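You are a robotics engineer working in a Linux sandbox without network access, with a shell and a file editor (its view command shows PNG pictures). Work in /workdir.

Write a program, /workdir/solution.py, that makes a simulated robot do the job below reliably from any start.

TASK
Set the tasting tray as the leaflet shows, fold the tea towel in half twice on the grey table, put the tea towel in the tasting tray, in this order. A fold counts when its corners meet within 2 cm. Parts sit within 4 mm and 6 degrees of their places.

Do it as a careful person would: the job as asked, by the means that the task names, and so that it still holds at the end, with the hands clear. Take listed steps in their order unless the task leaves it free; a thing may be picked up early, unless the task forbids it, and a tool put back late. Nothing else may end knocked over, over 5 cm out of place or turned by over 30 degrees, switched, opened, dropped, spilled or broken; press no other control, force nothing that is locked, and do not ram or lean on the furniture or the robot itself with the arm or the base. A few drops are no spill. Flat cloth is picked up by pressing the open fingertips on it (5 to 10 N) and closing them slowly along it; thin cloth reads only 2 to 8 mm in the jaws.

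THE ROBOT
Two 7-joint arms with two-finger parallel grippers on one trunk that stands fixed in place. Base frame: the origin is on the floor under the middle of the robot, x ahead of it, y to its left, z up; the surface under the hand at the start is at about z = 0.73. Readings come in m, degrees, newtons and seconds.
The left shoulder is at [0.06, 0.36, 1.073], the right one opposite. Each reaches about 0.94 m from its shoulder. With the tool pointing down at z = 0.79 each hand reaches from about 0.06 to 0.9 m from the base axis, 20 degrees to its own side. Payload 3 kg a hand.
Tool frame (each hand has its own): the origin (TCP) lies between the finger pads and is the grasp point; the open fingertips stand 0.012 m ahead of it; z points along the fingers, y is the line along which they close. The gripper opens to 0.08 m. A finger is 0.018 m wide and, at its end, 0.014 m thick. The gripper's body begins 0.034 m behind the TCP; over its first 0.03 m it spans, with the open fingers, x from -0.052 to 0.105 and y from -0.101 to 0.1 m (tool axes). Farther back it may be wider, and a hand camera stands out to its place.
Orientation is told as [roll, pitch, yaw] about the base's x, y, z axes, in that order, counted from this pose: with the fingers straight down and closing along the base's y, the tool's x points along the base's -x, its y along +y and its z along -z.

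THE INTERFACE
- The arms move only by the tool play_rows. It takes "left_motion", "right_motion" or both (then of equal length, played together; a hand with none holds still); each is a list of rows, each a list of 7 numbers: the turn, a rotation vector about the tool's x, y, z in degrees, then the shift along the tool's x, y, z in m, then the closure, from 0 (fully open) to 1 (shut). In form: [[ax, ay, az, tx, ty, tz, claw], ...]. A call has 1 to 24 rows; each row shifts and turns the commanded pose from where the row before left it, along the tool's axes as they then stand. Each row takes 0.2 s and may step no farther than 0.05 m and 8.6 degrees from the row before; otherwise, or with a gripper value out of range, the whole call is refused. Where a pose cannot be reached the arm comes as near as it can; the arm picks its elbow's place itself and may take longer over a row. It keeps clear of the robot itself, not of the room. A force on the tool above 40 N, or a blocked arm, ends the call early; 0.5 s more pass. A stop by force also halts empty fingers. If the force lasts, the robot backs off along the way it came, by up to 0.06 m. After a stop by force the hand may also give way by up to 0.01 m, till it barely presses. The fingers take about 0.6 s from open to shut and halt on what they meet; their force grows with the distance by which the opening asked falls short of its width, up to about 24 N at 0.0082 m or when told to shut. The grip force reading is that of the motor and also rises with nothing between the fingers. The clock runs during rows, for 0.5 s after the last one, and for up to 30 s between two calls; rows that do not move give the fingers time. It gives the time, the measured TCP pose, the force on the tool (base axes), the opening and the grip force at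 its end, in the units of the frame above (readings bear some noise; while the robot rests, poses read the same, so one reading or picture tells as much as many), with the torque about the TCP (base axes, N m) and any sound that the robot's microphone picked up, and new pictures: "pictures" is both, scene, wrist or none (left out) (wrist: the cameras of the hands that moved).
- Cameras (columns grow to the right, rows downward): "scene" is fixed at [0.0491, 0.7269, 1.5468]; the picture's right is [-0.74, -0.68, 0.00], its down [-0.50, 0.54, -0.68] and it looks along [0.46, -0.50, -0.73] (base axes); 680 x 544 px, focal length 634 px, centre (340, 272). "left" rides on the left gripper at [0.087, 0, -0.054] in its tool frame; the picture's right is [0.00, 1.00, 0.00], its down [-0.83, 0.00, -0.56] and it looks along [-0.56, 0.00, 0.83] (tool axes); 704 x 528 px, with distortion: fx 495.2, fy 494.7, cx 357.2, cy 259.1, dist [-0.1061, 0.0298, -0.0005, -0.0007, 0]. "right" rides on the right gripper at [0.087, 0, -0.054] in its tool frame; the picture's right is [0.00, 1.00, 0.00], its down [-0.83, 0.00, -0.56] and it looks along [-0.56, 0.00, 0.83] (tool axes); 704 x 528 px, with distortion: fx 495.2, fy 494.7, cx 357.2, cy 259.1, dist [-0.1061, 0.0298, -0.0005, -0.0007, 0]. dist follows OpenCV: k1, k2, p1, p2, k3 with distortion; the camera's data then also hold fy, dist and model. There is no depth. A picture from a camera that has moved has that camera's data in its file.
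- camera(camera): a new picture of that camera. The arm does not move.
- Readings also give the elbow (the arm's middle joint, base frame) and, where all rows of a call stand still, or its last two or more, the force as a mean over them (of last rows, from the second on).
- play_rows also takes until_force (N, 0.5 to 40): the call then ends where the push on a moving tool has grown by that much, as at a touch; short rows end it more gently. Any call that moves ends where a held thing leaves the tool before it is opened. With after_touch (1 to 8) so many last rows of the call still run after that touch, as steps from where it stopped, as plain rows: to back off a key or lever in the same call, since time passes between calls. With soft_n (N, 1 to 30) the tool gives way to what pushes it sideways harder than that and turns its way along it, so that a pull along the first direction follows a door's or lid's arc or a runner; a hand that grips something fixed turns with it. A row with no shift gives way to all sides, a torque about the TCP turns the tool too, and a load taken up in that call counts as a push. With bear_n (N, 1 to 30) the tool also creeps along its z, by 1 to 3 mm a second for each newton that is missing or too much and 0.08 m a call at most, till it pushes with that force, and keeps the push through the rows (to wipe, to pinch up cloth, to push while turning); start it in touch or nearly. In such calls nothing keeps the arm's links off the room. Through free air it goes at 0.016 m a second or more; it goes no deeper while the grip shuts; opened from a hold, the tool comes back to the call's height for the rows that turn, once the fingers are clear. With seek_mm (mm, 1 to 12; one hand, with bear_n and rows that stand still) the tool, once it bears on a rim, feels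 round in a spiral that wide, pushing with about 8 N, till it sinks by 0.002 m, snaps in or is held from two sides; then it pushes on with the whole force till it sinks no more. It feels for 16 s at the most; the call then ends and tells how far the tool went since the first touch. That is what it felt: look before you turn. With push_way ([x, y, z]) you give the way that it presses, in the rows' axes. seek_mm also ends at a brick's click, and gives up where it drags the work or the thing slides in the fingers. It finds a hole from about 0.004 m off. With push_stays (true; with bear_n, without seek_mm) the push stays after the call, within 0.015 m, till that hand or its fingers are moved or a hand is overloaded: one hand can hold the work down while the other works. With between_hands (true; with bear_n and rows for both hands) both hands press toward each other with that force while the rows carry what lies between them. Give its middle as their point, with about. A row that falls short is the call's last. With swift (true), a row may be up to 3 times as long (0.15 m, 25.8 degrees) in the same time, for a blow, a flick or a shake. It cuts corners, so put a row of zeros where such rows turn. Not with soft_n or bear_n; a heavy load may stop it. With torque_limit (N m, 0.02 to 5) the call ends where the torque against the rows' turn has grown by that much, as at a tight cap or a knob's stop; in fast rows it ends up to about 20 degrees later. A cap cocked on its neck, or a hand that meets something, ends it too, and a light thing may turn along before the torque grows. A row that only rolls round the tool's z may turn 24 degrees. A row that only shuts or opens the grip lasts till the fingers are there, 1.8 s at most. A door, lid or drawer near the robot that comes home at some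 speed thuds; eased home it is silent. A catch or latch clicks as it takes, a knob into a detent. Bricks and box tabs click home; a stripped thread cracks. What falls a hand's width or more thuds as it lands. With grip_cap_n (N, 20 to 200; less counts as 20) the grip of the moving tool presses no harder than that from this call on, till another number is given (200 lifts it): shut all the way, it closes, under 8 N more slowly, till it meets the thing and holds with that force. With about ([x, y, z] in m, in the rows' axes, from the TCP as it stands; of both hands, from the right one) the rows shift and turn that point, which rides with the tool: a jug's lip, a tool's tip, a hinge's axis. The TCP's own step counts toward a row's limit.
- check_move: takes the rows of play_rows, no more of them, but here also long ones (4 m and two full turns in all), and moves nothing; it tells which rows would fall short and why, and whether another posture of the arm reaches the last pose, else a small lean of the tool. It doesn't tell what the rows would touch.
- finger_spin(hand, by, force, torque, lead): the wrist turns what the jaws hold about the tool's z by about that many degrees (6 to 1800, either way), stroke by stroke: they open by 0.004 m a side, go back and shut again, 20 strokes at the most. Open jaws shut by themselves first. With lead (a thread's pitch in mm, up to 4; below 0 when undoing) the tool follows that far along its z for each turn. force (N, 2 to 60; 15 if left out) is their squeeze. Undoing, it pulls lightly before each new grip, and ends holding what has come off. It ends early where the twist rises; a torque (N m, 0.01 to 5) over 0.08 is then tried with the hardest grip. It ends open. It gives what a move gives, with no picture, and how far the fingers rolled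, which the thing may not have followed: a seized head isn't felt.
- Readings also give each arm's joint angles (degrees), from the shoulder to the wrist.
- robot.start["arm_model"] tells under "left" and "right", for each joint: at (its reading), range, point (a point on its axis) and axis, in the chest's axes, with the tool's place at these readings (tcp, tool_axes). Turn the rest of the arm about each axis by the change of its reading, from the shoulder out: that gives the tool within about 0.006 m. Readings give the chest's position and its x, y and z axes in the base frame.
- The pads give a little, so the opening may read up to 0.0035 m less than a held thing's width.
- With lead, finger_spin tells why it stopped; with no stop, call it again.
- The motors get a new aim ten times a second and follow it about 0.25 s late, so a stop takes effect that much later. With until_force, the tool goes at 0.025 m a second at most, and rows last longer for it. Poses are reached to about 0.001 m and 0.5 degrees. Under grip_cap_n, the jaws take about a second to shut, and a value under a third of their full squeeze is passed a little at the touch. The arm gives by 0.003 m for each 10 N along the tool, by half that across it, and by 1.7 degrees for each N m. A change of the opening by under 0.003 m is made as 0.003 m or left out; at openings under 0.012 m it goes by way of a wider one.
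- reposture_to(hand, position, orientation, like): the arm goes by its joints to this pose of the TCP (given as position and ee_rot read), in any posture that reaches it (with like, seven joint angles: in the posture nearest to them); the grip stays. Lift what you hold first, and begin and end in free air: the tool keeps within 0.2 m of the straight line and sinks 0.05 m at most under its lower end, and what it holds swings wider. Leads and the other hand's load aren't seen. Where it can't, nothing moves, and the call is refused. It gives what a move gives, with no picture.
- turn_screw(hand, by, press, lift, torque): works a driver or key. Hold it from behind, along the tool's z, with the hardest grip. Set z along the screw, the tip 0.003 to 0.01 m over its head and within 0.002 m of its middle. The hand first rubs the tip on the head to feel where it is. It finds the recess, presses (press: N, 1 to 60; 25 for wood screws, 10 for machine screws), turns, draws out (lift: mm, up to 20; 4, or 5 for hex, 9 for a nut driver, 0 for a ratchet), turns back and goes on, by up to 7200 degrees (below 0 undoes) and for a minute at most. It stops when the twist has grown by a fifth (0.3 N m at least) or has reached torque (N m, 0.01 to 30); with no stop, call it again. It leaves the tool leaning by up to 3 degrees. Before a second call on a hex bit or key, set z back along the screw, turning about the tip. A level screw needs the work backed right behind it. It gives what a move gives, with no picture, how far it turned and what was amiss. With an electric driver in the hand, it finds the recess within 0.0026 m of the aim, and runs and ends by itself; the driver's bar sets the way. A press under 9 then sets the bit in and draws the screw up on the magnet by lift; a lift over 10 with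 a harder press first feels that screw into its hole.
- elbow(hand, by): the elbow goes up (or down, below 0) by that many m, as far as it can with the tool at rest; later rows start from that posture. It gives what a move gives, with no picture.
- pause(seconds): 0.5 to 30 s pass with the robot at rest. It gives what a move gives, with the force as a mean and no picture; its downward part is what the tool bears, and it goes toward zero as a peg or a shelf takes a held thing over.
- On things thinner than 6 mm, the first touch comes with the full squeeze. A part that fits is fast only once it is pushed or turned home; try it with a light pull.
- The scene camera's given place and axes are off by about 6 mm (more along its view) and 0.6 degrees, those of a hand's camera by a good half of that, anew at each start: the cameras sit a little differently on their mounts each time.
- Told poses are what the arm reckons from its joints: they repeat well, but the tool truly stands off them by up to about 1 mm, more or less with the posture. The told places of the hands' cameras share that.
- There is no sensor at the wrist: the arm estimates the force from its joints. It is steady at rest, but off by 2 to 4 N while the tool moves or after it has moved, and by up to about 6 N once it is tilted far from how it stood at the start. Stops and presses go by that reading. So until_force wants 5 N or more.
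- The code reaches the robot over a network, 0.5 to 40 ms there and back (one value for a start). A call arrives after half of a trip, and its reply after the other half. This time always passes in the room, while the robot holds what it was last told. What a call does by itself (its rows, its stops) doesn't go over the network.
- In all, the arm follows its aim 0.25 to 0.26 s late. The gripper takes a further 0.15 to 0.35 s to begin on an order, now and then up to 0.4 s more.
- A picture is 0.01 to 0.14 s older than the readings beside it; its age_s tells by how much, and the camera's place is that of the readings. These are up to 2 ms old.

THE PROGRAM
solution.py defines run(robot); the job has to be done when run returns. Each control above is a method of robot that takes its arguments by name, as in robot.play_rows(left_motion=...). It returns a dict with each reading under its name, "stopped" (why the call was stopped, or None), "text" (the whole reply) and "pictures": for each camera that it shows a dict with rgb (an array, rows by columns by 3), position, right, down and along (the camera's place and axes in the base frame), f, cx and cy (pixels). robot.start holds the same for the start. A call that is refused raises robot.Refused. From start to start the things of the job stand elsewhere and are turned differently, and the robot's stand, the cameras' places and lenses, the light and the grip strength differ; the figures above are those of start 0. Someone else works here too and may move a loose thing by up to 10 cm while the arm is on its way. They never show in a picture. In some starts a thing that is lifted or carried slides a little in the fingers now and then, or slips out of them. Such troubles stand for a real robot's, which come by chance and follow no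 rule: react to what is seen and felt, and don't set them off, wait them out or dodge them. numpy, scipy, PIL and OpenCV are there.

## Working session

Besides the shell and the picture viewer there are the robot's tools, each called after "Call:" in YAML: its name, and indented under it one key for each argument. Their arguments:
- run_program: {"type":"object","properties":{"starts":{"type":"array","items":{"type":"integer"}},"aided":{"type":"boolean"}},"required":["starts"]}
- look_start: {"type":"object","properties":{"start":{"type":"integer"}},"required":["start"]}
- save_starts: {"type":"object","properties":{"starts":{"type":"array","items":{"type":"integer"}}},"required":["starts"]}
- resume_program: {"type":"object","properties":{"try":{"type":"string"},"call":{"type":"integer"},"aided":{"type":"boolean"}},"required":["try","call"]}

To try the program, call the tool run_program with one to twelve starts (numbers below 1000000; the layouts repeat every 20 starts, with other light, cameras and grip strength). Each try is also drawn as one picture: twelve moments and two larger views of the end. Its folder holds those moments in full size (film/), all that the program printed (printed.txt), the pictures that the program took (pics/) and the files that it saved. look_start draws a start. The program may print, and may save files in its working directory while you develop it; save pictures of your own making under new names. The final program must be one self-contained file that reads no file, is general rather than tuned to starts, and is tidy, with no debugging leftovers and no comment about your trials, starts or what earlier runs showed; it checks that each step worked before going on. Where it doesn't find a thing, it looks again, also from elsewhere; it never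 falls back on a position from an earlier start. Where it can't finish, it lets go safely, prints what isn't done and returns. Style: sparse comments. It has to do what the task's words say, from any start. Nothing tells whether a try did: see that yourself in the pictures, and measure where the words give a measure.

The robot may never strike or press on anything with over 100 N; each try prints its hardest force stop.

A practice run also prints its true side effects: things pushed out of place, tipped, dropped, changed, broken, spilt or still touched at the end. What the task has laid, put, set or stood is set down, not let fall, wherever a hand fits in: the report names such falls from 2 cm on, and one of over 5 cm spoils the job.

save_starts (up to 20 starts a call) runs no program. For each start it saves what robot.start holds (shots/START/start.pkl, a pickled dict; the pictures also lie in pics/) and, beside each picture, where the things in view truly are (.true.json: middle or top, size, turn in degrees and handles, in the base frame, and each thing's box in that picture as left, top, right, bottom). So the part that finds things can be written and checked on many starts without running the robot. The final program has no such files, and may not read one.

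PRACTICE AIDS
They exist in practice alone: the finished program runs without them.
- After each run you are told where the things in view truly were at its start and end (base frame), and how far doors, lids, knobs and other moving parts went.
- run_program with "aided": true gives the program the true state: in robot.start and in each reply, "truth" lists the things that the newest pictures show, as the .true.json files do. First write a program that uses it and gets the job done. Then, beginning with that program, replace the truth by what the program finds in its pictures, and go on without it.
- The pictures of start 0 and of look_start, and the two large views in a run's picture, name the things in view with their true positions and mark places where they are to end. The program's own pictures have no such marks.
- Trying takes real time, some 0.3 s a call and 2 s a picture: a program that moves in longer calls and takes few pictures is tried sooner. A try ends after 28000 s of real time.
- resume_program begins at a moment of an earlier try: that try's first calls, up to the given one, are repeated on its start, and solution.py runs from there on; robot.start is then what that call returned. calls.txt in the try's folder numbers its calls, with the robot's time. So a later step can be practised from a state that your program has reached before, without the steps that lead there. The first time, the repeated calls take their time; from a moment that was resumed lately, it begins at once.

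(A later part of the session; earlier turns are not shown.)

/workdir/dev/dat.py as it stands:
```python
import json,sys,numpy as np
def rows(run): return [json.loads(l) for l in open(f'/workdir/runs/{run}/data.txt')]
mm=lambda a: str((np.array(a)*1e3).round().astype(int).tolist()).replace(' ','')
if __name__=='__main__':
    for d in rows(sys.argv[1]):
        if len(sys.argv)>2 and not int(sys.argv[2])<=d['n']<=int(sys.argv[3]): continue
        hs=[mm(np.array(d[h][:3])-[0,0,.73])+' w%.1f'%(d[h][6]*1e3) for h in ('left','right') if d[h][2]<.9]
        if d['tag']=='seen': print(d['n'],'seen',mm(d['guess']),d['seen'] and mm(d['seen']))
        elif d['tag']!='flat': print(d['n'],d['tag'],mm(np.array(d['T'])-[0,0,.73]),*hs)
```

```bash
cd /workdir; cat src/30_arms.py; cat dev/dbg.py; cat dev/xl.py; cat dev/r2.py; cat rx rs pt lg sh mk
```

```text
# ---------------------------------------------------------------- the arms

def hand_points(width):
    """The hand with its camera, in the tool's axes."""
    tip = block((-0.009, 0.009), (width / 2, width / 2 + 0.014), (-0.005, 0.012))
    root = block((-0.012, 0.012), (width / 2 + 0.008, width / 2 + 0.026), (-0.034, -0.014))
    return np.r_[tip, root, tip * [1, -1, 1], root * [1, -1, 1],
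                 block((-0.026, 0.026), (-0.103, 0.103), (-0.034, -0.034)),
                 block((-0.03, 0.03), (-0.103, 0.103), (-0.11, -0.07), 0.04),
                 block((-0.053, -0.026), (-0.019, 0.019), (-0.08, -0.043), 0.013),
                 block((0.072, 0.112), (-0.016, 0.016), (-0.08, -0.044), 0.014),
                 block((0.03, 0.07), (0, 0), (-0.07, -0.07), 0.02),
                 block((-0.05, 0.05), (-0.05, 0.05), (-0.26, -0.11), 0.05)]


def strain(hand, point, axes):
    """0 where the arm stands easily, over 1 where it cannot stand."""
    reach = point - 0.207 * axes[:, 2] - SHOULDER[hand]
    outward = unit(reach - axes[:, 2] * (reach @ axes[:, 2]))
    span = np.linalg.norm(reach - 0.088 * outward)
    twist = np.degrees(np.arctan2(np.cross(-axes[:, 0], outward) @ axes[:, 2], -axes[:, 0] @ outward))
    inward = twist if hand == "right" else -twist
    return max(0.0, (0.29 - span) / 0.075, (span - 0.64) / 0.07, (-inward - 85) / 28, (inward - 120) / 50)


def own_yaw(hand, yaw):
    """This yaw, counted within the range of the hand's last joint."""
    middle = 50 if hand == "right" else -50
    return middle + wrap(yaw - middle)


def between(a, b, t):
    turn = Rotation.from_matrix(a[1].T @ b[1]).as_rotvec()
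    return a[0] + (b[0] - a[0]) * t, a[1] @ Rotation.from_rotvec(turn * t).as_matrix()


class Arms:
    def __init__(self, robot):
        self.robot, self.now = robot, robot.start
        self.opening = {h: 0.08 if self.width(h) > 0.07 else 0.0 for h in HANDS}
        self.mount = {h: np.zeros(6) for h in HANDS}
        self.lens = {h: np.linalg.inv(frame(*self.pose(h))) @ camera_frame(self.now["pictures"][h]) for h in HANDS}

    def point(self, hand):
        return np.array(self.now[hand + "_position"], float)

    def axes(self, hand):
        roll, pitch, yaw = self.now[hand + "_ee_rot"]
        return tool(yaw, pitch, roll)

    def pose(self, hand):
        return self.point(hand), self.axes(hand)

    def width(self, hand):
        return self.now[hand + "_gripper_width"]

    def force(self, hand):
        return np.array(self.now[hand + "_contact_force"], float)

    def look(self, hand):
        picture = self.robot.camera(camera=hand)["pictures"][hand]
        return View(picture, self.lens[hand], self.width(hand), self.mount[hand])

    def play(self, rows, **options):
        """Play rows for each hand; returns why they stopped early, if they did."""
        for k in range(0, len(next(iter(rows.values()))), 24):
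            motions = {hand + "_motion": some[k:k + 24] for hand, some in rows.items()}
            self.now = self.robot.play_rows(pictures="none", **motions, **options)
            if self.now["stopped"]:
                return self.now["stopped"]
        return None

    def follow(self, paths, step=0.04, **options):
        """Lead each hand through its (point, axes) poses, in step with the other."""
        last = {hand: self.pose(hand) for hand in paths}
        rows = {hand: [] for hand in paths}
        for goals in zip(*paths.values()):
            legs = {hand: (last[hand], (np.asarray(p, float), axes)) for hand, (p, axes) in zip(paths, goals)}
            count = int(np.ceil(max(max(np.linalg.norm(b[0] - a[0]) / step, 1e-3,
                                        np.degrees(Rotation.from_matrix(a[1].T @ b[1]).magnitude()) / 8)
                                    for a, b in legs.values())))
            for hand, leg in legs.items():
                for k in range(count):
                    (p, axes), (q, turned) = between(*leg, k / count), between(*leg, (k + 1) / count)
                    turn = Rotation.from_matrix(axes.T @ turned).as_rotvec(degrees=True)
                    rows[hand].append([*turn.tolist(), *((q - p) @ axes).tolist(), 1 - self.opening[hand] / 0.08])
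                last[hand] = leg[1]
        return self.play(rows, **options)

    def move(self, hand, point, axes=None, step=0.04, **options):
        return self.follow({hand: [(point, self.axes(hand) if axes is None else axes)]}, step, **options)

    def shift(self, hands, by, step=0.04, **options):
        return self.follow({h: [(self.point(h) + by, self.axes(h))] for h in hands}, step, **options)

    def settle(self, hand, point, axes, step=0.02):
        for _ in range(3):
            stopped = self.move(hand, point, axes, step)
            if stopped or np.linalg.norm(self.point(hand) - point) < 0.0007:
                return stopped
        return None

    def grip(self, hands, opening, rows=1):
        return self.grip_each(dict.fromkeys(hands, opening), rows)

    def grip_each(self, openings, rows=1, still=None):
        """Set each hand's opening; the finger on the side that its still points to keeps its place."""
        steps = {}
        for hand, opening in openings.items():
            side = np.sign(np.dot(still[hand], self.axes(hand)[:2, 1])) if still else 0
            widths = np.linspace(min(self.width(hand), 0.08), opening, rows + 1)
            # Rows with a shift, however slight, do not wait for the fingers, which then move evenly.
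            steps[hand] = [[0.0, 0.0, 0.0, 0.0, float((a - b) / 2 * side), 5e-5 * (-1) ** k * (rows > 1), float(np.clip(1 - b / 0.08, 0, 1))]
                           for k, (a, b) in enumerate(zip(widths, widths[1:]))]
            self.opening[hand] = opening
        return self.play(steps)

    def wait(self, seconds):
        self.now = self.robot.pause(seconds=seconds)

    def untangle(self, hand):
        """Near its limits an arm swings the elbow out and keeps it there; bring it back in free air."""
        joints = self.now[hand + "_joint angles"]
        if abs(joints[2]) > 60 or abs(joints[0]) > 90:
            try:
                self.now = self.robot.reposture_to(hand=hand, position=PARK[hand].tolist(), orientation=[0, 0, 0],
                                                   like=[0, -20, 0, 140, 0, 60, 0])
            except self.robot.Refused:
                pass


class Bench:
    """What is known of the table, and how to move over it."""

    def __init__(self, robot):
        self.arms = Arms(robot)
        self.tray = None
        self.near_edge = None
        self.left_end = None
        self.leaflet = None
        self.loose = {}
        self.seated = []

    def foot_of(self, part):
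        return at(self.tray.pocket(part.pocket), part.seat) if part in self.seated else self.loose.get(part)

    def leaflet_x(self, y):
        return self.leaflet[0] + self.leaflet[1] * y

    def room(self, points, without=()):
        """The least gap between these points and the things on the table."""
        height, gaps = points[:, 2] - TABLE, [np.ones(len(points))]
        for part in LEAFLET_ORDER:
            foot = self.foot_of(part)
            if foot is not None and part not in without:
                gaps.append(np.maximum(np.linalg.norm(points[:, :2] - foot[:2], axis=1) - part.radius,
                                       points[:, 2] - foot[2] - part.height))
        if self.tray and "tray" not in without:
            local = self.tray.local(points)
            gaps.append(np.maximum(self.tray.gap(points), height - np.where(local[:, 0] > 0.04, WALL, DECK)))
        if self.leaflet and self.tray:
            before = (self.leaflet_x(points[:, 1]) + 0.5 * height - points[:, 0]) * 0.89 - 0.004
            gaps.append(np.max([before, height - 0.27, 0.11 - self.tray.local(points)[:, 1]], axis=0))
        return float(np.min(gaps))

    def travel(self, hand, point, axes, load=None, without=(), margin=0.012, step=0.04, slack=0.012):
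        """Go up, across and down, as low as clears everything; it ends higher if there is no room."""
        arms = self.arms
        body = hand_points(max(arms.width(hand), arms.opening[hand]))
        body = body if load is None else np.r_[body, load]
        point = np.array(point, float)
        while self.room(body @ axes.T + point, without) < min(margin, 0.008) and point[2] < 1.12:
            point[2] += 0.004
        start, goal = arms.pose(hand), (point, axes)
        detours = [0.0] if load is None or dist(start[0], point) < 0.1 else [0.0, 0.05, 0.1]
        sideways = np.cross(UP, unit((point - start[0]) * [1, 1, 0])) * np.sign(start[0][1] - point[1])
        yaws = [own_yaw(hand, heading(r[:, 1]) - 90) for r in (start[1], axes)]

        def route(level, detour):
            a, b = ((np.r_[p[:2], max(p[2], level)], r) for p, r in (start, goal))
            if np.ptp(yaws) > 165:
                return [a, ((a[0] + b[0]) / 2, tool(np.mean(yaws))), b]
            return [a] + [(p + detour * sideways, r) for p, r in (between(a, b, t) for t in (0.3, 0.8)) if detour] + [b]

        def clear(poses):
            for a, b in zip(poses, poses[1:]):
                turn = np.degrees(Rotation.from_matrix(a[1].T @ b[1]).magnitude())
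                for t in np.linspace(0, 1, int(max(dist(a[0], b[0]) / 0.012, turn / 6)) + 2):
                    p, r = between(a, b, t)
                    if self.room(body @ r.T + p, without) <= margin:
                        return False
            return True

        routes = (route(level, d) for level in np.arange(min(start[0][2], point[2]), 1.12, 0.01) for d in detours)
        path = next(filter(clear, routes), route(1.12, 0.0))
        path = ([path[0]] * 2 if path[0][0][2] > start[0][2] + 0.002 else []) + path[1:]
        path += [path[-1], goal] if path[-1][0][2] > point[2] + 0.002 else []
        stopped = arms.follow({hand: path}, step)
        if stopped or np.linalg.norm(arms.point(hand) - point) > slack:
            raise Trouble(f"the {hand} hand did not arrive ({stopped})")

    def park(self, hand):
        self.travel(hand, PARK[hand], tool())
        self.arms.untangle(hand)

    def viewpoint(self, hand, target, distance, yaw=0.0, pitch=30.0):
        """A pose with the target in the middle of the hand's picture."""
        def cost(pose, change):
            tight = ramp(self.room(hand_points(0.08) @ pose[1].T + pose[0]), 0.03, 0.0)
            return change + 3 * strain(hand, *pose) ** 2 + 9 * tight

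        options = []
        for turn in (0, -20, 20):
            for lean in range(-15, 56, 5):
                axes = tool(yaw + turn, lean)
                pose = (target - axes @ (LENS + distance * LENS_AXIS), axes)
                options.append((cost(pose, abs(lean - pitch) / 30 + abs(turn) / 30), pose))
        return min(options, key=lambda o: o[0])[1]

    def look_at(self, hand, target, distance, yaw=0.0, pitch=30.0):
        self.arms.opening[hand] = 0.08
        self.travel(hand, *self.viewpoint(hand, target, distance, yaw, pitch), margin=0.025, step=0.048, slack=0.07)
        return self.arms.look(hand)

    def find_tray(self):
        places = [(0.5, -0.33), (0.42, -0.42), (0.62, -0.3), (0.4, -0.15), (0.6, -0.55), (0.55, 0.0), (0.45, -0.65)]
        for xy in ([self.tray.row] if self.tray else []) + places:
            view = self.look_at("right", at(xy), 0.48)
            score, tray = spot_tray(view, Grid.around(xy, 0.36, 0.001), self.seated)
            note("tray", round(score, 2), tray)
            if score > 0.5:
                self.tray = tray
                return view
        raise Trouble("the tray was not found")

    def note_borders(self, view):
        low = self.tray.spot(0, 0.12) - [0.22, 0]
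        edge, leaflet = spot_borders(view, Grid(low, low + [0.7, 0.55], 0.001))
        self.near_edge, self.leaflet = edge or self.near_edge, leaflet or self.leaflet

    def find_table_end(self, x):
        for left, distance in ((0.8, 0.4), (0.7, 0.5), (0.95, 0.5), (0.55, 0.5)):
            xy = np.array([x, self.tray.row[1] + left])
            self.left_end = spot_table_end(self.look_at("left", at(xy), distance), Grid(xy - [0.16, 0.25], xy + [0.2, 0.25], 0.001))
            note("table end", self.left_end, self.tray.row[1] + .855)
            if self.left_end:
                return
        raise Trouble("the table's end was not found")

    def calibrate(self, hand, views, marks_in, layout, slack):
        """Fit the camera's offset on its mount; marks_in(view) gives the points of the layout that a view shows."""
        mount = self.arms.mount[hand]
        counts = {}
        for depth in (0.0, -0.005, 0.005, -0.01, 0.01):
            mount[:] = [0, 0, depth, 0, 0, 0]
            counts[depth] = sum(len(marks_in(view)) for view in views)
            if counts[depth] >= 2.5 * len(views):
                break
        mount[2] = max(counts, key=counts.get)
        for _ in range(2):
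            marks = [marks_in(view) for view in views]
            if sum(len(m) > 1 for m in marks) < len(views) - 1:
                return False
            fitted, misfit = fit_mount(list(zip(views, marks)), mount, layout, slack)
            note("mount", hand, np.round(fitted * 1e3, 1), round(misfit, 2), [len(m) for m in marks], counts)
            if misfit > 1.5:
                return False
            mount[:] = fitted
        return True

    def calibrate_right(self):
        """On the tray's pockets."""
        for _ in range(3):
            views = [self.find_tray()]
            views += [self.look_at("right", at(self.tray.row, DECK), distance, yaw, 15)
                      for yaw, distance in ((75, 0.24), (-75, 0.24), (0, 0.2))]
            layout = {k: at(self.tray.pocket(k), DECK) for k in range(3)}
            if self.calibrate("right", views, lambda view: fit_pockets(view, self.tray)[1], layout, 0.05):
                self.tray = fit_pockets(views[-1], self.tray)[0] or self.tray
                return
        raise Trouble("the views of the tray do not agree")

    def calibrate_left(self):
        """On the loose parts, whose places the right hand's camera has given."""
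        self.park("right")
        known = {part: foot + UP * part.face[0][0] for part, foot in self.loose.items()}
        target = np.mean(sorted(known.values(), key=lambda p: dist(p, SHOULDER["left"]))[:3], axis=0)
        views = [self.look_at("left", target, distance, yaw, 15) for yaw, distance in ((0, 0.42), (-100, 0.27), (-30, 0.25))]

        def marks_in(view):
            feet = {part: fit_part(view, part, foot) for part, foot in self.loose.items() if view.sees(known[part])}
            return {part: foot + UP * part.face[0][0] for part, foot in feet.items()
                    if foot is not None and dist(foot, known[part]) < 0.025}

        self.calibrate("left", views, marks_in, known, 0.002)
        self.park("left")




import time as _time, pickle as _pickle
_log = open("log.txt", "w", buffering=1)
_trace = open("trace.txt", "w", buffering=1)
_t0 = _time.time()
_n = [0, 0.0]
np.set_printoptions(suppress=True, linewidth=200, legacy="1.25")
def note(*a):
    print("%4.0f %4.0f #%d" % (_time.time() - _t0, _n[1], _n[0]), *a, file=_log)
class Traced:
    def __init__(self, robot):
        self._r = robot; self.start = robot.start; self.Refused = robot.Refused; self.truth = {}
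        self._see(robot.start)
        try: _pickle.dump(Arms(robot).lens, open("lens.pkl", "wb"))
        except Exception: pass
    def _see(self, r):
        for t in r.get("truth") or []:
            if "centre" in t or t["name"] not in self.truth: self.truth[t["name"]] = t
    def __getattr__(self, name):
        f = getattr(self._r, name)
        def g(**k):
            r = f(**k); _n[0] += 1; self.last = r; _n[1] = r.get("time", _n[1]); self._see(r)
            s = "#%d %.1f %s " % (_n[0], _n[1], name)
            for h in ("left", "right"):
                if h + "_motion" in k:
                    m = np.array(k[h + "_motion"])
                    s += "%s[%d %s c%.2f] p%s r%s f%s w%.4f g%.0f " % (h[0].upper(), len(m), (m[:, 3:6].sum(0) * 1e3).round(1), m[-1, 6], np.array(r[h + "_position"]), np.array(r[h + "_ee_rot"]), np.array(r[h + "_contact_force"]), r[h + "_gripper_width"], r[h + "_grip_force"])
            s += str({a: b for a, b in k.items() if "motion" not in a and a != "pictures"}) + " " + str(r.get("stopped") or "")
            extra = [l for l in r.get("text", "").splitlines() if l.strip() and not l.startswith(("left_", "right_", "time", "chest", "stopped", "right joints", "left joints"))]
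            print(s, *([] if name == "camera" else extra), file=_trace)
            return r
        return g
TRUE = dict(zip([p.name for p in LEAFLET_ORDER], ['tasting cup', 'infuser basket', 'cup lid', 'sand timer', 'leaf caddy', 'caddy lid']))
def spy(folder, shot=True):
    robot = folder.arms.robot
    if not robot.truth: return ""
    if shot: robot.camera(camera="scene")
    t = robot.truth.get("tea towel")
    if not t or "own_corners" not in t: return "?"
    c = np.array(t["own_corners"])
    return "T%s o%.2f S%d/%d" % (str((c * 1e3 - [0, 0, 730]).round().astype(int).tolist()).replace(" ", ""), t["lies_open"], round(max(np.linalg.norm(p - q) for p in c for q in c) * 1e3), round(max(dist(p, q) for p in c for q in c) * 1e3))
import json as _json
_data = open("data.txt", "w", buffering=1)
V = {}
def rec(folder, tag, shot=True, **k):
    robot = folder.arms.robot
    if shot and robot.truth: robot.camera(camera="scene")
    t = robot.truth.get("tea towel") or {}
    A = folder.arms
    d = dict(tag=tag, n=_n[0], t=_n[1], T=t.get("own_corners"), top=t.get("top_z"), **{h: A.point(h).tolist() + A.now[h + "_ee_rot"] + [A.width(h)] for h in HANDS}, **k)
    print(_json.dumps(d, default=lambda a: np.asarray(a).tolist()), file=_data)
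def draw_variants(rng):
    for k, o in CHOICES.items(): V[k] = o[rng.integers(len(o))]
V.update(fold1=(.045,.007,55,0), rag=.022, y1=.42, over=.021, lip=(.04,.016,.46,.001), over_wall2=((0.16,.06),(0.10,.063),(0.04,.058),(-.02,.055),(-.055,.048),(-.062,.027)), over_wall=((0.19,.06),(0.14,.063),(0.08,.058),(0.02,.052),(-.015,.046),(-.025,.026)), put=(.078,.068,1.5,.005,.46), inset=.06, short=.010,
         path=[[(.035,.04,-70),(.15,.105,-48),(.325,.148,-22),(.5,.157,0)],[(.675,.14,22),(.87,.072,42),(1,.04,35)]])

def run(robot):
    b = restore(robot, RUN)
    f = TowelFolder(b); A = b.arms; V.update(VV)
    b.left_end = (b.tray.row[1] + .855, 0.0)
    f.folds, f.place = 2, np.array(PLACE)
    def see():
        c = f.look(); k = c.corners()
        note("LOOK", "area %.4f" % c.area, (sides(k) * 1e3).round(), "rag %.0f" % (c.raggedness(k) * 1e3), spy(f, False), (k * 1e3).round().tolist())
        rec(f, "look", False, corners=k)
        return k
    def skew(k): return heading(k[0] + k[1] - k[2] - k[3]) - 90
    def to_end(turn, yaw):
        k = see()
        f.shove("left", k, np.array([f.near + .17, b.left_end[0] - .15]), turn - skew(k), yaw)
        k = see(); f.push_out(k); k = see()
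        note("overhang", f.overhang(k))
        return k
    def to_tray(turn):
        k = see()
        f.shove("left", k, np.array([f.near + .17, b.left_end[0] - .36]), (turn + 90) - skew(k), -90)
        k = see(); f.lined_up = False; f.line_up(k)
    try:
        exec(DO)
    except Trouble as t:
        note("TROUBLE", t)
def run(robot):
    bench = Bench(Traced(robot))
    try:
        bench.park("left")
        bench.calibrate_right()
        setter = TraySetter(bench)
        setter.survey(CUP)
        bench.calibrate_left()
        setter.run()
        _pickle.dump((bench.tray.row, bench.tray.yaw, bench.near_edge, bench.leaflet, bench.arms.mount, _n[0]), open("state.pkl", "wb"))
        f = TowelFolder(bench); t0 = _n[1]; done = 0
        note("TRAYDONE", bench.near_edge, bench.leaflet)
        rng = np.random.default_rng(int(abs(bench.tray.row[0]) * 1e7) % 100000); draw_variants(rng)
        while _n[1] - t0 < BUDGET + 100 * f.folds and done < CYCLES:
            try:
                if f.step():
                    done += 1; note("CYCLE", done)
                    if done < CYCLES: f.fetch(f.look())
            except Trouble as t:
                note("TROUBLE", t); f.recover()
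    except Trouble as t:
        note("GAVE UP", t)
#!/bin/bash
# rx FILE [python]: build a resume experiment
cd /workdir; echo "RUN='012_start3'; $2" > /tmp/cfg.py; ./mk dev/dbg.py dev/states.py $1 /tmp/cfg.py
#!/bin/bash
# rs RUN STEPS [extra python]: build a towel-only resume program
cd /workdir; echo "RUN='$1'; STEPS=$2; VV={}; PLACE=None; FOLDS=0; AFTER=''; BEFORE=''; $3" > /tmp/cfg.py; ./mk dev/dbg.py dev/states.py dev/x1.py /tmp/cfg.py
#!/bin/bash
# pt RUN "VV dict": put_in_tray trial from a packet beside the tray
cd /workdir; ./rs $1 1 "FOLDS=2; BEFORE='f.lined_up=True; f.place=b.tray.spot(.175,.24)'; VV=dict(pic=1, $2)"
#!/bin/bash
# lg RUN [pattern]: towel part of the logs
cd /workdir; for d in runs/${1}_start*; do echo "== $d"; sed -n '/TRAYDONE/,$p' $d/log.txt | grep -E "${2:-LOOK|TROUBLE|GAVE|span|halted}" | cut -c6-190 | sed 's/area //; s/True //; s/\. / /g; s/\.\]/]/g; s/ o[01]\...//'; grep -c TROUBLE <(sed '/TRAYDONE/,$d' $d/log.txt); done
#!/bin/bash
# sh RUN [count] [pattern]: the last pictures of a run
cd /workdir; python3 - "$@" <<'P'
import cv2,glob,numpy as np,sys
n=int(sys.argv[2]) if len(sys.argv)>2 else 8
fs=sorted(glob.glob(f'/workdir/runs/{sys.argv[1]}/pics/*{sys.argv[3] if len(sys.argv)>3 else ""}.png'),key=lambda f:int(f.split('/')[-1].split('_')[0]))[-n:]
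print([f.split('/')[-1][:-4] for f in fs])
ims=[cv2.resize(cv2.imread(f),(400,310)) for f in fs]
while len(ims)%4: ims.append(ims[0]*0)
cv2.imwrite('/workdir/view/a.png',np.vstack([np.hstack(ims[i:i+4]) for i in range(0,len(ims),4)]))
P
#!/bin/bash
# usage: ./mk [extra files]  -> solution.py ; lib.py holds the sources without extras
cd /workdir; cat src/*.py > dev/lib.py; cat src/*.py "$@" > solution.py; python3 -m py_compile solution.py
```

```bash
cd /workdir; ./rx dev/xl.py "RUN='125_start17'; VV=dict(pic=1); PLACE=(.55,.077); DO='k=to_end(90,0); f.bend(k,.12,[20]); to_tray(-180); f.take_lip(see()); see()'"; ./lg 132 | tail -12
```

```text
== runs/132_start17
0
```

Call:
resume_program:
  try: "132_start17"
  call: 395
  aided: true

```text
start 17: the program ran to its end; ended at 688 s after 62 calls; force stops 0; side effects: none; picture: runs/140_start17/film.png
truly, at the start (base frame, m): tasting cup middle [0.728, -0.27, 0.763], turned 113.0 degrees; infuser basket middle [0.469, -0.266, 0.757], turned -10.0 degrees; cup lid middle [0.725, -0.087, 0.743], turned -25.0 degrees; sand timer middle [0.573, -0.185, 0.772], turned -70.0 degrees; leaf caddy middle [0.747, -0.176, 0.753], turned 86.0 degrees; caddy lid middle [0.641, -0.157, 0.742], turned 106.0 degrees; tea towel middle [0.658, 0.12, 0.751], its own corners [[0.522, 0.078, 0.731], [0.619, 0.044, 0.731], [0.758, 0.236, 0.731], [0.691, 0.115, 0.773]], 19% lying open; grey table top [0.73, -0.135, 0.73], turned -90.0 degrees; tasting tray top [0.693, -0.465, 0.736], turned -90.0 degrees; tasting tray middle [0.645, -0.465, 0.744], turned -90.0 degrees
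truly, at the end (base frame, m): tasting cup middle [0.508, -0.399, 0.769], turned 113.0 degrees; infuser basket middle [0.508, -0.398, 0.787], turned -10.0 degrees; cup lid middle [0.508, -0.398, 0.821], turned 6.0 degrees; sand timer middle [0.508, -0.472, 0.778], turned -150.0 degrees; leaf caddy middle [0.509, -0.537, 0.759], turned 37.0 degrees; caddy lid middle [0.51, -0.537, 0.787], turned 174.0 degrees; tea towel middle [0.679, -0.201, 0.734], its own corners [[0.568, -0.139, 0.739], [0.57, -0.142, 0.737], [0.565, -0.148, 0.734], [0.566, -0.143, 0.731]], 26% lying open; grey table top [0.73, -0.135, 0.73], turned -90.0 degrees; tasting tray top [0.693, -0.465, 0.736], turned -90.0 degrees; tasting tray middle [0.645, -0.465, 0.744], turned -90.0 degrees; tasting tray leaflet middle [0.897, -0.125, 0.863], turned -91.0 degrees
```

```bash
cd /workdir; cat runs/140_start17/log.txt | cut -c1-260; python3 dev/dat.py 140_start17 | cut -c1-220; ./sh 140_start17 12
```

```text
 111  579 #4 LOOK area 0.0338 [155. 226. 153. 224.] rag 7 T[[474,-35,7],[478,-32,6],[481,-36,4],[477,-34,1]] o0.26 S8/7 [[466.0, 186.0], [621.0, 186.0], [625.0, -40.0], [472.0, -38.0]]
 118  586 #8    press [(16.4, 6)]
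 129  590 #9    slid [ 1.  -0.8  4.6]
 134  593 #12 LOOK area 0.0338 [225. 153. 223. 155.] rag 5 T[[691,161,7],[689,165,6],[693,167,4],[691,163,1]] o0.27 S7/6 [[477.0, 318.0], [702.0, 311.0], [695.0, 158.0], [471.0, 163.0]]
 140  600 #16    press [(15.9, 6)]
 144  603 #17    slid [ 2.3 -0.7  4. ]
 148  607 #20 LOOK area 0.0332 [224. 145. 223. 153.] rag 4 T[[695,258,8],[693,261,7],[697,264,4],[694,260,1]] o0.26 S7/6 [[481.0, 413.0], [705.0, 401.0], [699.0, 257.0], [476.0, 260.0]]
 148  607 #20 overhang 0.02235867116667134
 181  625 #32 LOOK area 0.0332 [222. 146. 224. 153.] rag 3 T[[693,254,8],[692,258,7],[697,262,4],[695,258,1]] o0.26 S10/9 [[482.0, 413.0], [703.0, 398.0], [697.0, 253.0], [474.0, 260.0]]
 186  630 #36    press [(16.4, 5)]
 198  637 #38    slid [0.7 4.4 7. ]
 202  641 #41 LOOK area 0.0336 [154. 223. 154. 223.] rag 6 T[[515,-77,8],[519,-75,7],[524,-80,4],[519,-78,1]] o0.26 S10/9 [[511.0, 142.0], [665.0, 142.0], [667.0, -81.0], [513.0, -81.0]]
 211  656 #47    press [(16.1, 6)]
 225  662 #49    slid [-0.5  1.7  2.2]
 231  670 #53 LOOK area 0.0356 [236. 159. 231. 150.] rag 10 T[[570,-155,8],[572,-160,7],[566,-165,4],[568,-160,1]] o0.26 S11/11 [[567.0, -154.0], [802.0, -133.0], [809.0, -292.0], [578.0, -304.0]]
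 239  682 #58    press [(15.6, 3)]
 246  686 #60   pinched [0.0]
 250  688 #62 TROUBLE the towel is not in the fingers
4 look [[474,-35,7],[478,-32,6],[481,-36,4],[477,-34,1]]
12 look [[691,161,7],[689,165,6],[693,167,4],[691,163,1]]
20 look [[695,258,8],[693,261,7],[697,264,4],[694,260,1]]
25 clamped [[695,258,8],[693,261,7],[697,264,4],[694,260,1]] [601,405,6] w3.2
27 bent [[695,259,8],[693,263,6],[697,266,4],[694,261,1]] [600,388,20] w2.9
32 look [[693,254,8],[692,258,7],[697,262,4],[695,258,1]]
41 look [[515,-77,8],[519,-75,7],[524,-80,4],[519,-78,1]]
53 look [[570,-155,8],[572,-160,7],[566,-165,4],[568,-160,1]]
['443_left', '444_left', '445_right', '447_left', '456_left', '464_left', '470_scene', '472_scene', '477_left', '486_left', '499_left']
```

View /workdir/runs/140_start17/film.png

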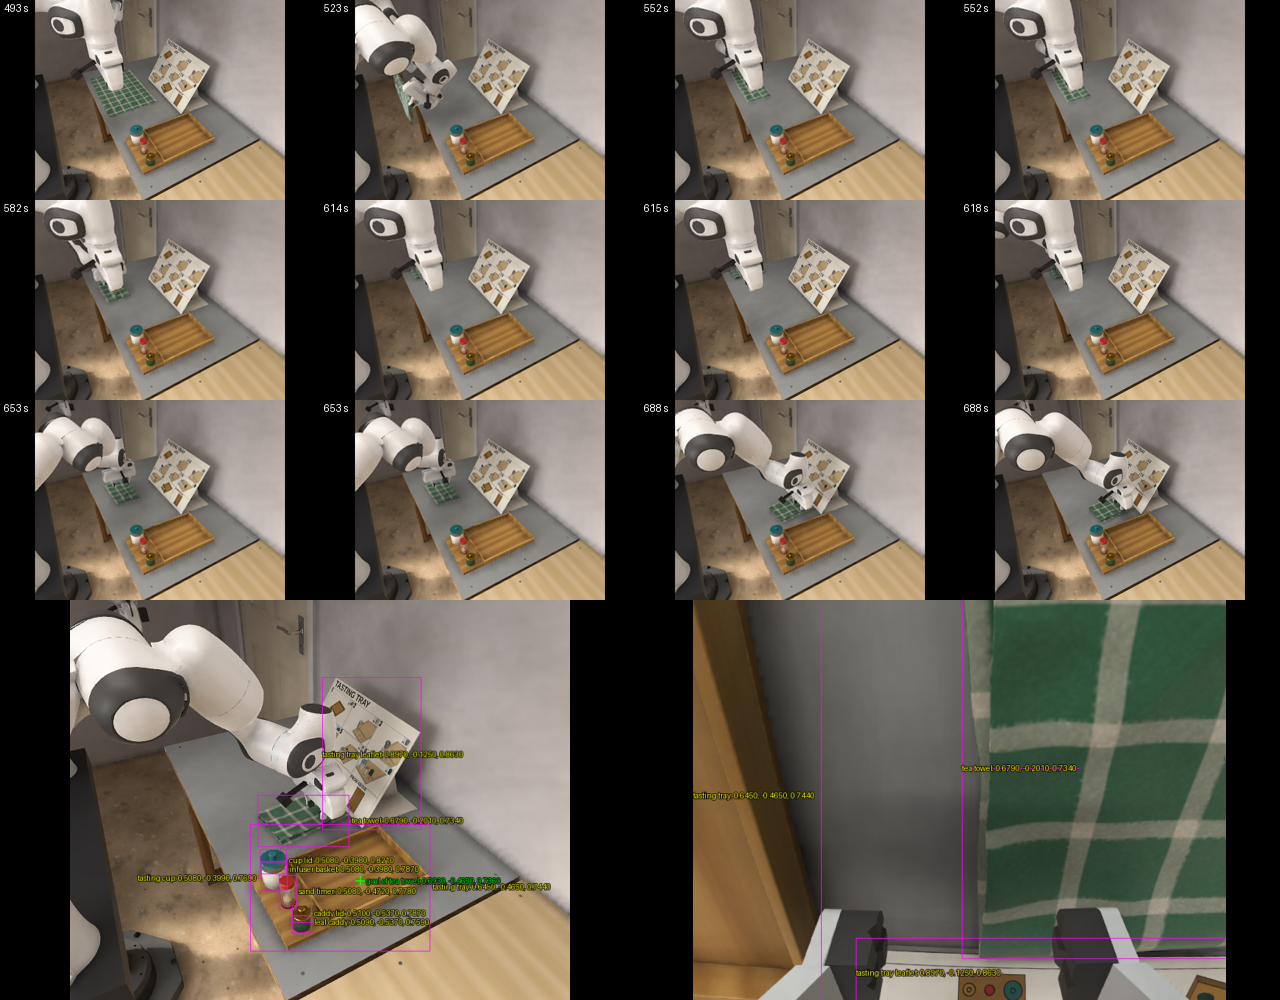

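View /workdir/view/a.png

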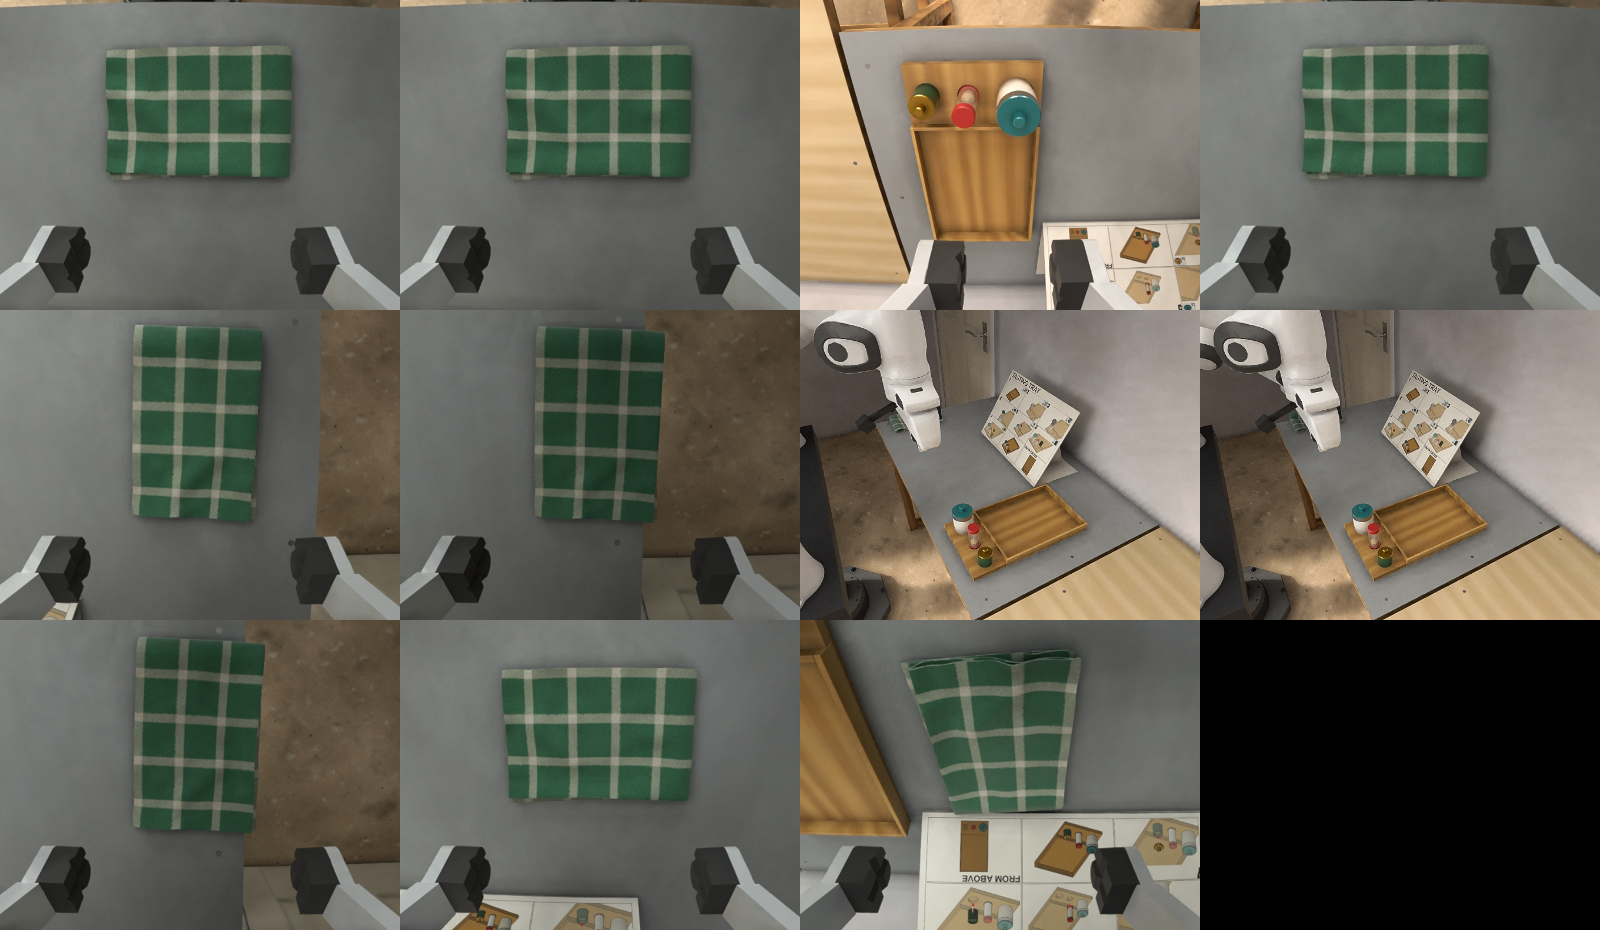

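```bash
cd /workdir; tail -8 runs/140_start17/trace.txt | cut -c1-250; sed -n 22,32p runs/140_start17/trace.txt | cut -c1-250; cat runs/140_start17/data.txt | python3 -c "
import sys,json
for l in sys.stdin:
    d=json.loads(l); print(d['tag'],d['top'])"; cat dev/dat.py
```

```text
#55 677.9 play_rows R[9 [-266.6  110.5  295.2] c0.50] p[ 0.6838 -0.3022  0.806 ] r[-0.1 -0.1  3.5] f[-1.2  0.8 -0.3] w0.0396 g0 {} 
#56 679.5 play_rows R[2 [-0.9 -0.1 36. ] c0.50] p[ 0.6843 -0.3014  0.7691] r[-0.1 -0.1  3.5] f[-0.4 -0.6  0.7] w0.0396 g0 {} 
#57 681.7 play_rows R[9 [ 0.1  0.1 35.1] c0.50] p[ 0.6844 -0.3013  0.7458] r[0.  0.  3.6] f[-1.1  0.8  2.4] w0.0396 g0 {'until_force': 8} stopped in row 8 (right hand): the force on the tool changed by as much as was asked; the commanded pose now lie
#58 682.5 play_rows R[1 [0. 0. 1.] c0.50] p[ 0.6845 -0.3011  0.7456] r[ 0.  -0.1  3.6] f[-1.2  0.4  3.3] w0.0396 g0 {} 
#59 685.0 play_rows R[10 [ 0.  19.8  0. ] c1.00] p[ 0.6832 -0.2817  0.7457] r[-0.2  0.   3.8] f[ 0.4 -2.4  3.5] w0.0000 g6 {} 
#60 685.7 play_rows R[1 [0. 0. 0.] c1.00] p[ 0.6832 -0.2817  0.7458] r[-0.2  0.   3.8] f[ 0.3 -2.4  3.5] w0.0000 g6 {} 
#61 687.0 play_rows R[1 [0. 0. 0.] c0.44] p[ 0.6835 -0.2816  0.7457] r[0.2 0.1 3.8] f[ 0.3 -1.4  3. ] w0.0454 g0 {} 
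#62 688.4 play_rows R[4 [  0.1   0.2 -70. ] c0.44] p[ 0.6832 -0.2817  0.8137] r[0.1 0.2 3.8] f[-0.4  0.5 -1.2] w0.0454 g0 {} 
#22 612.2 play_rows L[4 [ -0.7 -12.6  72.3] c0.12] p[0.6007 0.4002 0.7347] r[-79.8   0.3  -2.1] f[0.8 2.6 0.8] w0.0695 g0 {} 
#23 613.7 play_rows L[1 [ 0.5  0.4 -4.2] c0.75] p[0.6008 0.4048 0.7354] r[-80.1  -0.1  -2.1] f[1.  2.6 1.2] w0.0194 g0 {} 
#24 614.6 play_rows L[1 [0. 0. 0.] c1.00] p[0.6008 0.4047 0.7356] r[-80.1  -0.1  -2.1] f[1.2 2.6 2. ] w0.0032 g37 {} 
#25 614.6 camera {'camera': 'scene'} 
#26 618.4 play_rows L[16 [  0.4 -21.2   1.5] c1.00] p[0.6005 0.3878 0.7497] r[19.9 -0.3 -2. ] f[-1.   0.8 13.5] w0.0029 g37 {} 
#27 618.4 camera {'camera': 'scene'} 
#28 619.1 play_rows L[1 [ 0.7 -0.   1.5] c1.00] p[0.6002 0.3878 0.7497] r[19.9 -0.4 -2. ] f[ 1.6  0.  10.4] w0.0029 g37 {} 
#29 621.4 play_rows L[1 [0. 0. 0.] c0.75] p[0.6011 0.3884 0.7529] r[19.7 -0.5 -2. ] f[2.  3.9 4. ] w0.0194 g0 {} 
#30 623.0 play_rows L[5 [  1.   21.  -58.7] c0.75] p[0.5981 0.3885 0.8057] r[20.3  0.8 -2.1] f[-0.9  1.9 -1.4] w0.0198 g0 {} 
#31 624.8 play_rows L[5 [ -13.9  -15.9 -185.6] c0.00] p[0.65   0.3322 0.9796] r[ 0.2 29.8 -0.1] f[ 1.   2.4 -0.9] w0.0796 g0 {} 
#32 624.8 camera {'camera': 'left'} 
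look 0.748
look 0.746
look 0.746
clamped 0.745
bent 0.758
look 0.746
look 0.746
look 0.746
import json,sys,numpy as np
def rows(run): return [json.loads(l) for l in open(f'/workdir/runs/{run}/data.txt')]
mm=lambda a: str((np.array(a)*1e3).round().astype(int).tolist()).replace(' ','')
if __name__=='__main__':
    for d in rows(sys.argv[1]):
        if len(sys.argv)>2 and not int(sys.argv[2])<=d['n']<=int(sys.argv[3]): continue
        hs=[mm(np.array(d[h][:3])-[0,0,.73])+' w%.1f'%(d[h][6]*1e3) for h in ('left','right') if d[h][2]<.9]
        if d['tag']=='seen': print(d['n'],'seen',mm(d['guess']),d['seen'] and mm(d['seen']))
        elif d['tag']!='flat': print(d['n'],d['tag'],mm(np.array(d['T'])-[0,0,.73]),*hs)
```

```bash
cd /workdir; for s in 21 22 36; do echo == $s; python3 dev/dat.py 138_start$s | tail -5 | cut -c1-200; done; for r in 133 134 135 136 137; do for d in runs/${r}_*; do echo == $d; python3 dev/dat.py $(basename $d) | cut -c1-200; done; done; grep -n "WALL\b" src/10_view.py src/20_parts.py | head -5
```

```text
== 21
444 open [[377,13,7],[374,17,1],[373,24,20],[378,15,8]] [435,28,39] w35.6
447 look [[377,12,4],[374,17,1],[374,20,18],[378,14,6]]
458 look [[460,-104,4],[465,-102,1],[469,-103,18],[463,-105,6]]
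467 held [[455,-106,4],[459,-104,1],[461,-102,17],[457,-106,6]] [567,-179,30] w5.6
473 look [[480,-337,12],[486,-335,9],[478,-352,20],[475,-354,9]]
== 22
447 open [[420,10,1],[427,12,3],[437,14,5],[423,19,19]] [482,27,38] w35.6
450 look [[420,10,1],[427,12,3],[437,14,5],[423,19,19]]
462 look [[517,-102,1],[520,-107,3],[519,-113,4],[524,-106,13]]
471 held [[519,-88,1],[522,-93,3],[521,-98,4],[527,-93,11]] [622,-180,30] w5.6
477 look [[536,-327,7],[538,-334,11],[537,-346,12],[544,-345,13]]
== 36
437 open [[531,63,3],[528,62,1],[531,59,12],[534,61,11]] [586,79,41] w35.7
440 look [[530,63,3],[527,62,1],[528,59,10],[531,61,7]]
451 look [[622,-53,3],[621,-51,1],[619,-51,10],[620,-54,7]]
460 held [[623,-44,3],[621,-41,1],[621,-42,11],[622,-44,8]] [723,-133,29] w6.5
466 look [[638,-288,9],[632,-279,9],[637,-289,14],[639,-290,12]]
== runs/133_start17
4 look [[575,-151,8],[578,-154,6],[573,-159,4],[575,-154,1]]
13 held [[579,-143,9],[580,-148,8],[574,-153,4],[576,-149,1]] [679,-260,31] w3.2
21 look [[583,-380,15],[585,-382,13],[583,-380,10],[591,-363,32]]
== runs/134_start17
4 look [[575,-151,8],[578,-154,6],[573,-159,4],[575,-154,1]]
13 held [[575,-147,8],[577,-150,7],[572,-155,4],[574,-150,1]] [680,-272,32] w2.2
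16 way [[576,-196,11],[578,-198,8],[577,-154,4],[580,-150,1]] [686,-295,80] w2.2
18 way [[579,-256,7],[581,-259,5],[593,-155,4],[596,-151,1]] [685,-355,91] w2.2
20 way [[592,-277,7],[593,-280,6],[594,-155,4],[597,-151,1]] [686,-406,70] w2.2
22 way [[585,-332,17],[587,-338,8],[607,-168,4],[611,-165,1]] [685,-464,41] w2.2
24 way [[593,-378,10],[594,-379,8],[601,-207,6],[610,-204,17]] [685,-521,26] w2.2
32 look [[595,-401,10],[597,-401,8],[602,-206,6],[611,-203,16]]
== runs/135_start17
4 look [[575,-151,8],[578,-154,6],[573,-159,4],[575,-154,1]]
13 held [[575,-146,11],[577,-150,8],[572,-156,4],[573,-151,1]] [680,-231,29] w4.0
16 way [[582,-203,10],[584,-207,8],[579,-214,3],[581,-209,1]] [685,-274,60] w4.0
18 way [[582,-247,6],[585,-251,4],[580,-258,3],[581,-254,1]] [686,-296,80] w4.0
20 way [[583,-301,4],[584,-306,4],[579,-312,2],[581,-308,1]] [685,-356,85] w4.0
22 way [[589,-317,11],[589,-323,7],[583,-328,5],[586,-324,1]] [686,-405,65] w4.0
24 way [[586,-372,16],[587,-377,14],[582,-378,10],[588,-366,13]] [684,-466,39] w4.0
26 way [[590,-400,14],[590,-404,13],[586,-405,10],[592,-393,7]] [686,-499,27] w4.0
32 look [[589,-402,14],[590,-405,13],[586,-405,10],[591,-393,7]]
== runs/136_start17
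4 look [[575,-151,8],[578,-154,6],[573,-159,4],[575,-154,1]]
13 held [[577,-141,9],[578,-145,8],[572,-150,4],[574,-145,1]] [680,-231,29] w4.3
16 way [[586,-204,6],[588,-207,5],[582,-211,4],[583,-204,1]] [685,-275,71] w4.3
18 way [[600,-288,2],[598,-306,3],[595,-313,3],[593,-305,1]] [686,-325,110] w4.3
20 way [[607,-331,6],[606,-334,8],[602,-333,5],[602,-326,1]] [685,-386,110] w4.3
22 way [[609,-337,33],[607,-343,33],[605,-339,28],[604,-332,18]] [685,-434,91] w4.3
24 way [[603,-370,24],[603,-376,21],[601,-374,21],[600,-366,26]] [685,-471,50] w4.3
26 way [[608,-377,14],[606,-382,14],[604,-378,10],[602,-367,7]] [684,-490,26] w4.3
34 look [[605,-380,14],[603,-384,13],[602,-380,10],[601,-367,7]]
== runs/137_start17
4 look [[575,-151,8],[578,-154,6],[573,-159,4],[575,-154,1]]
13 held [[573,-148,11],[575,-152,8],[570,-158,4],[572,-153,1]] [679,-232,29] w4.0
16 way [[582,-206,9],[585,-210,8],[580,-216,3],[581,-212,1]] [685,-276,60] w4.0
18 way [[583,-254,6],[585,-258,5],[580,-265,3],[582,-260,1]] [686,-325,66] w4.0
20 way [[586,-301,5],[587,-305,4],[583,-309,2],[584,-304,1]] [685,-385,59] w4.0
22 way [[584,-369,26],[585,-374,22],[581,-374,17],[586,-366,24]] [686,-445,55] w4.0
24 way [[585,-407,13],[587,-411,12],[583,-413,9],[587,-402,7]] [685,-496,50] w4.0
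26 way [[586,-408,14],[587,-412,12],[583,-413,9],[587,-403,7]] [684,-505,26] w4.0
32 look [[585,-408,14],[586,-412,12],[583,-413,9],[587,-403,7]]
src/20_parts.py:3:DECK, FLOOR, WALL = 0.016, 0.006, 0.028
```

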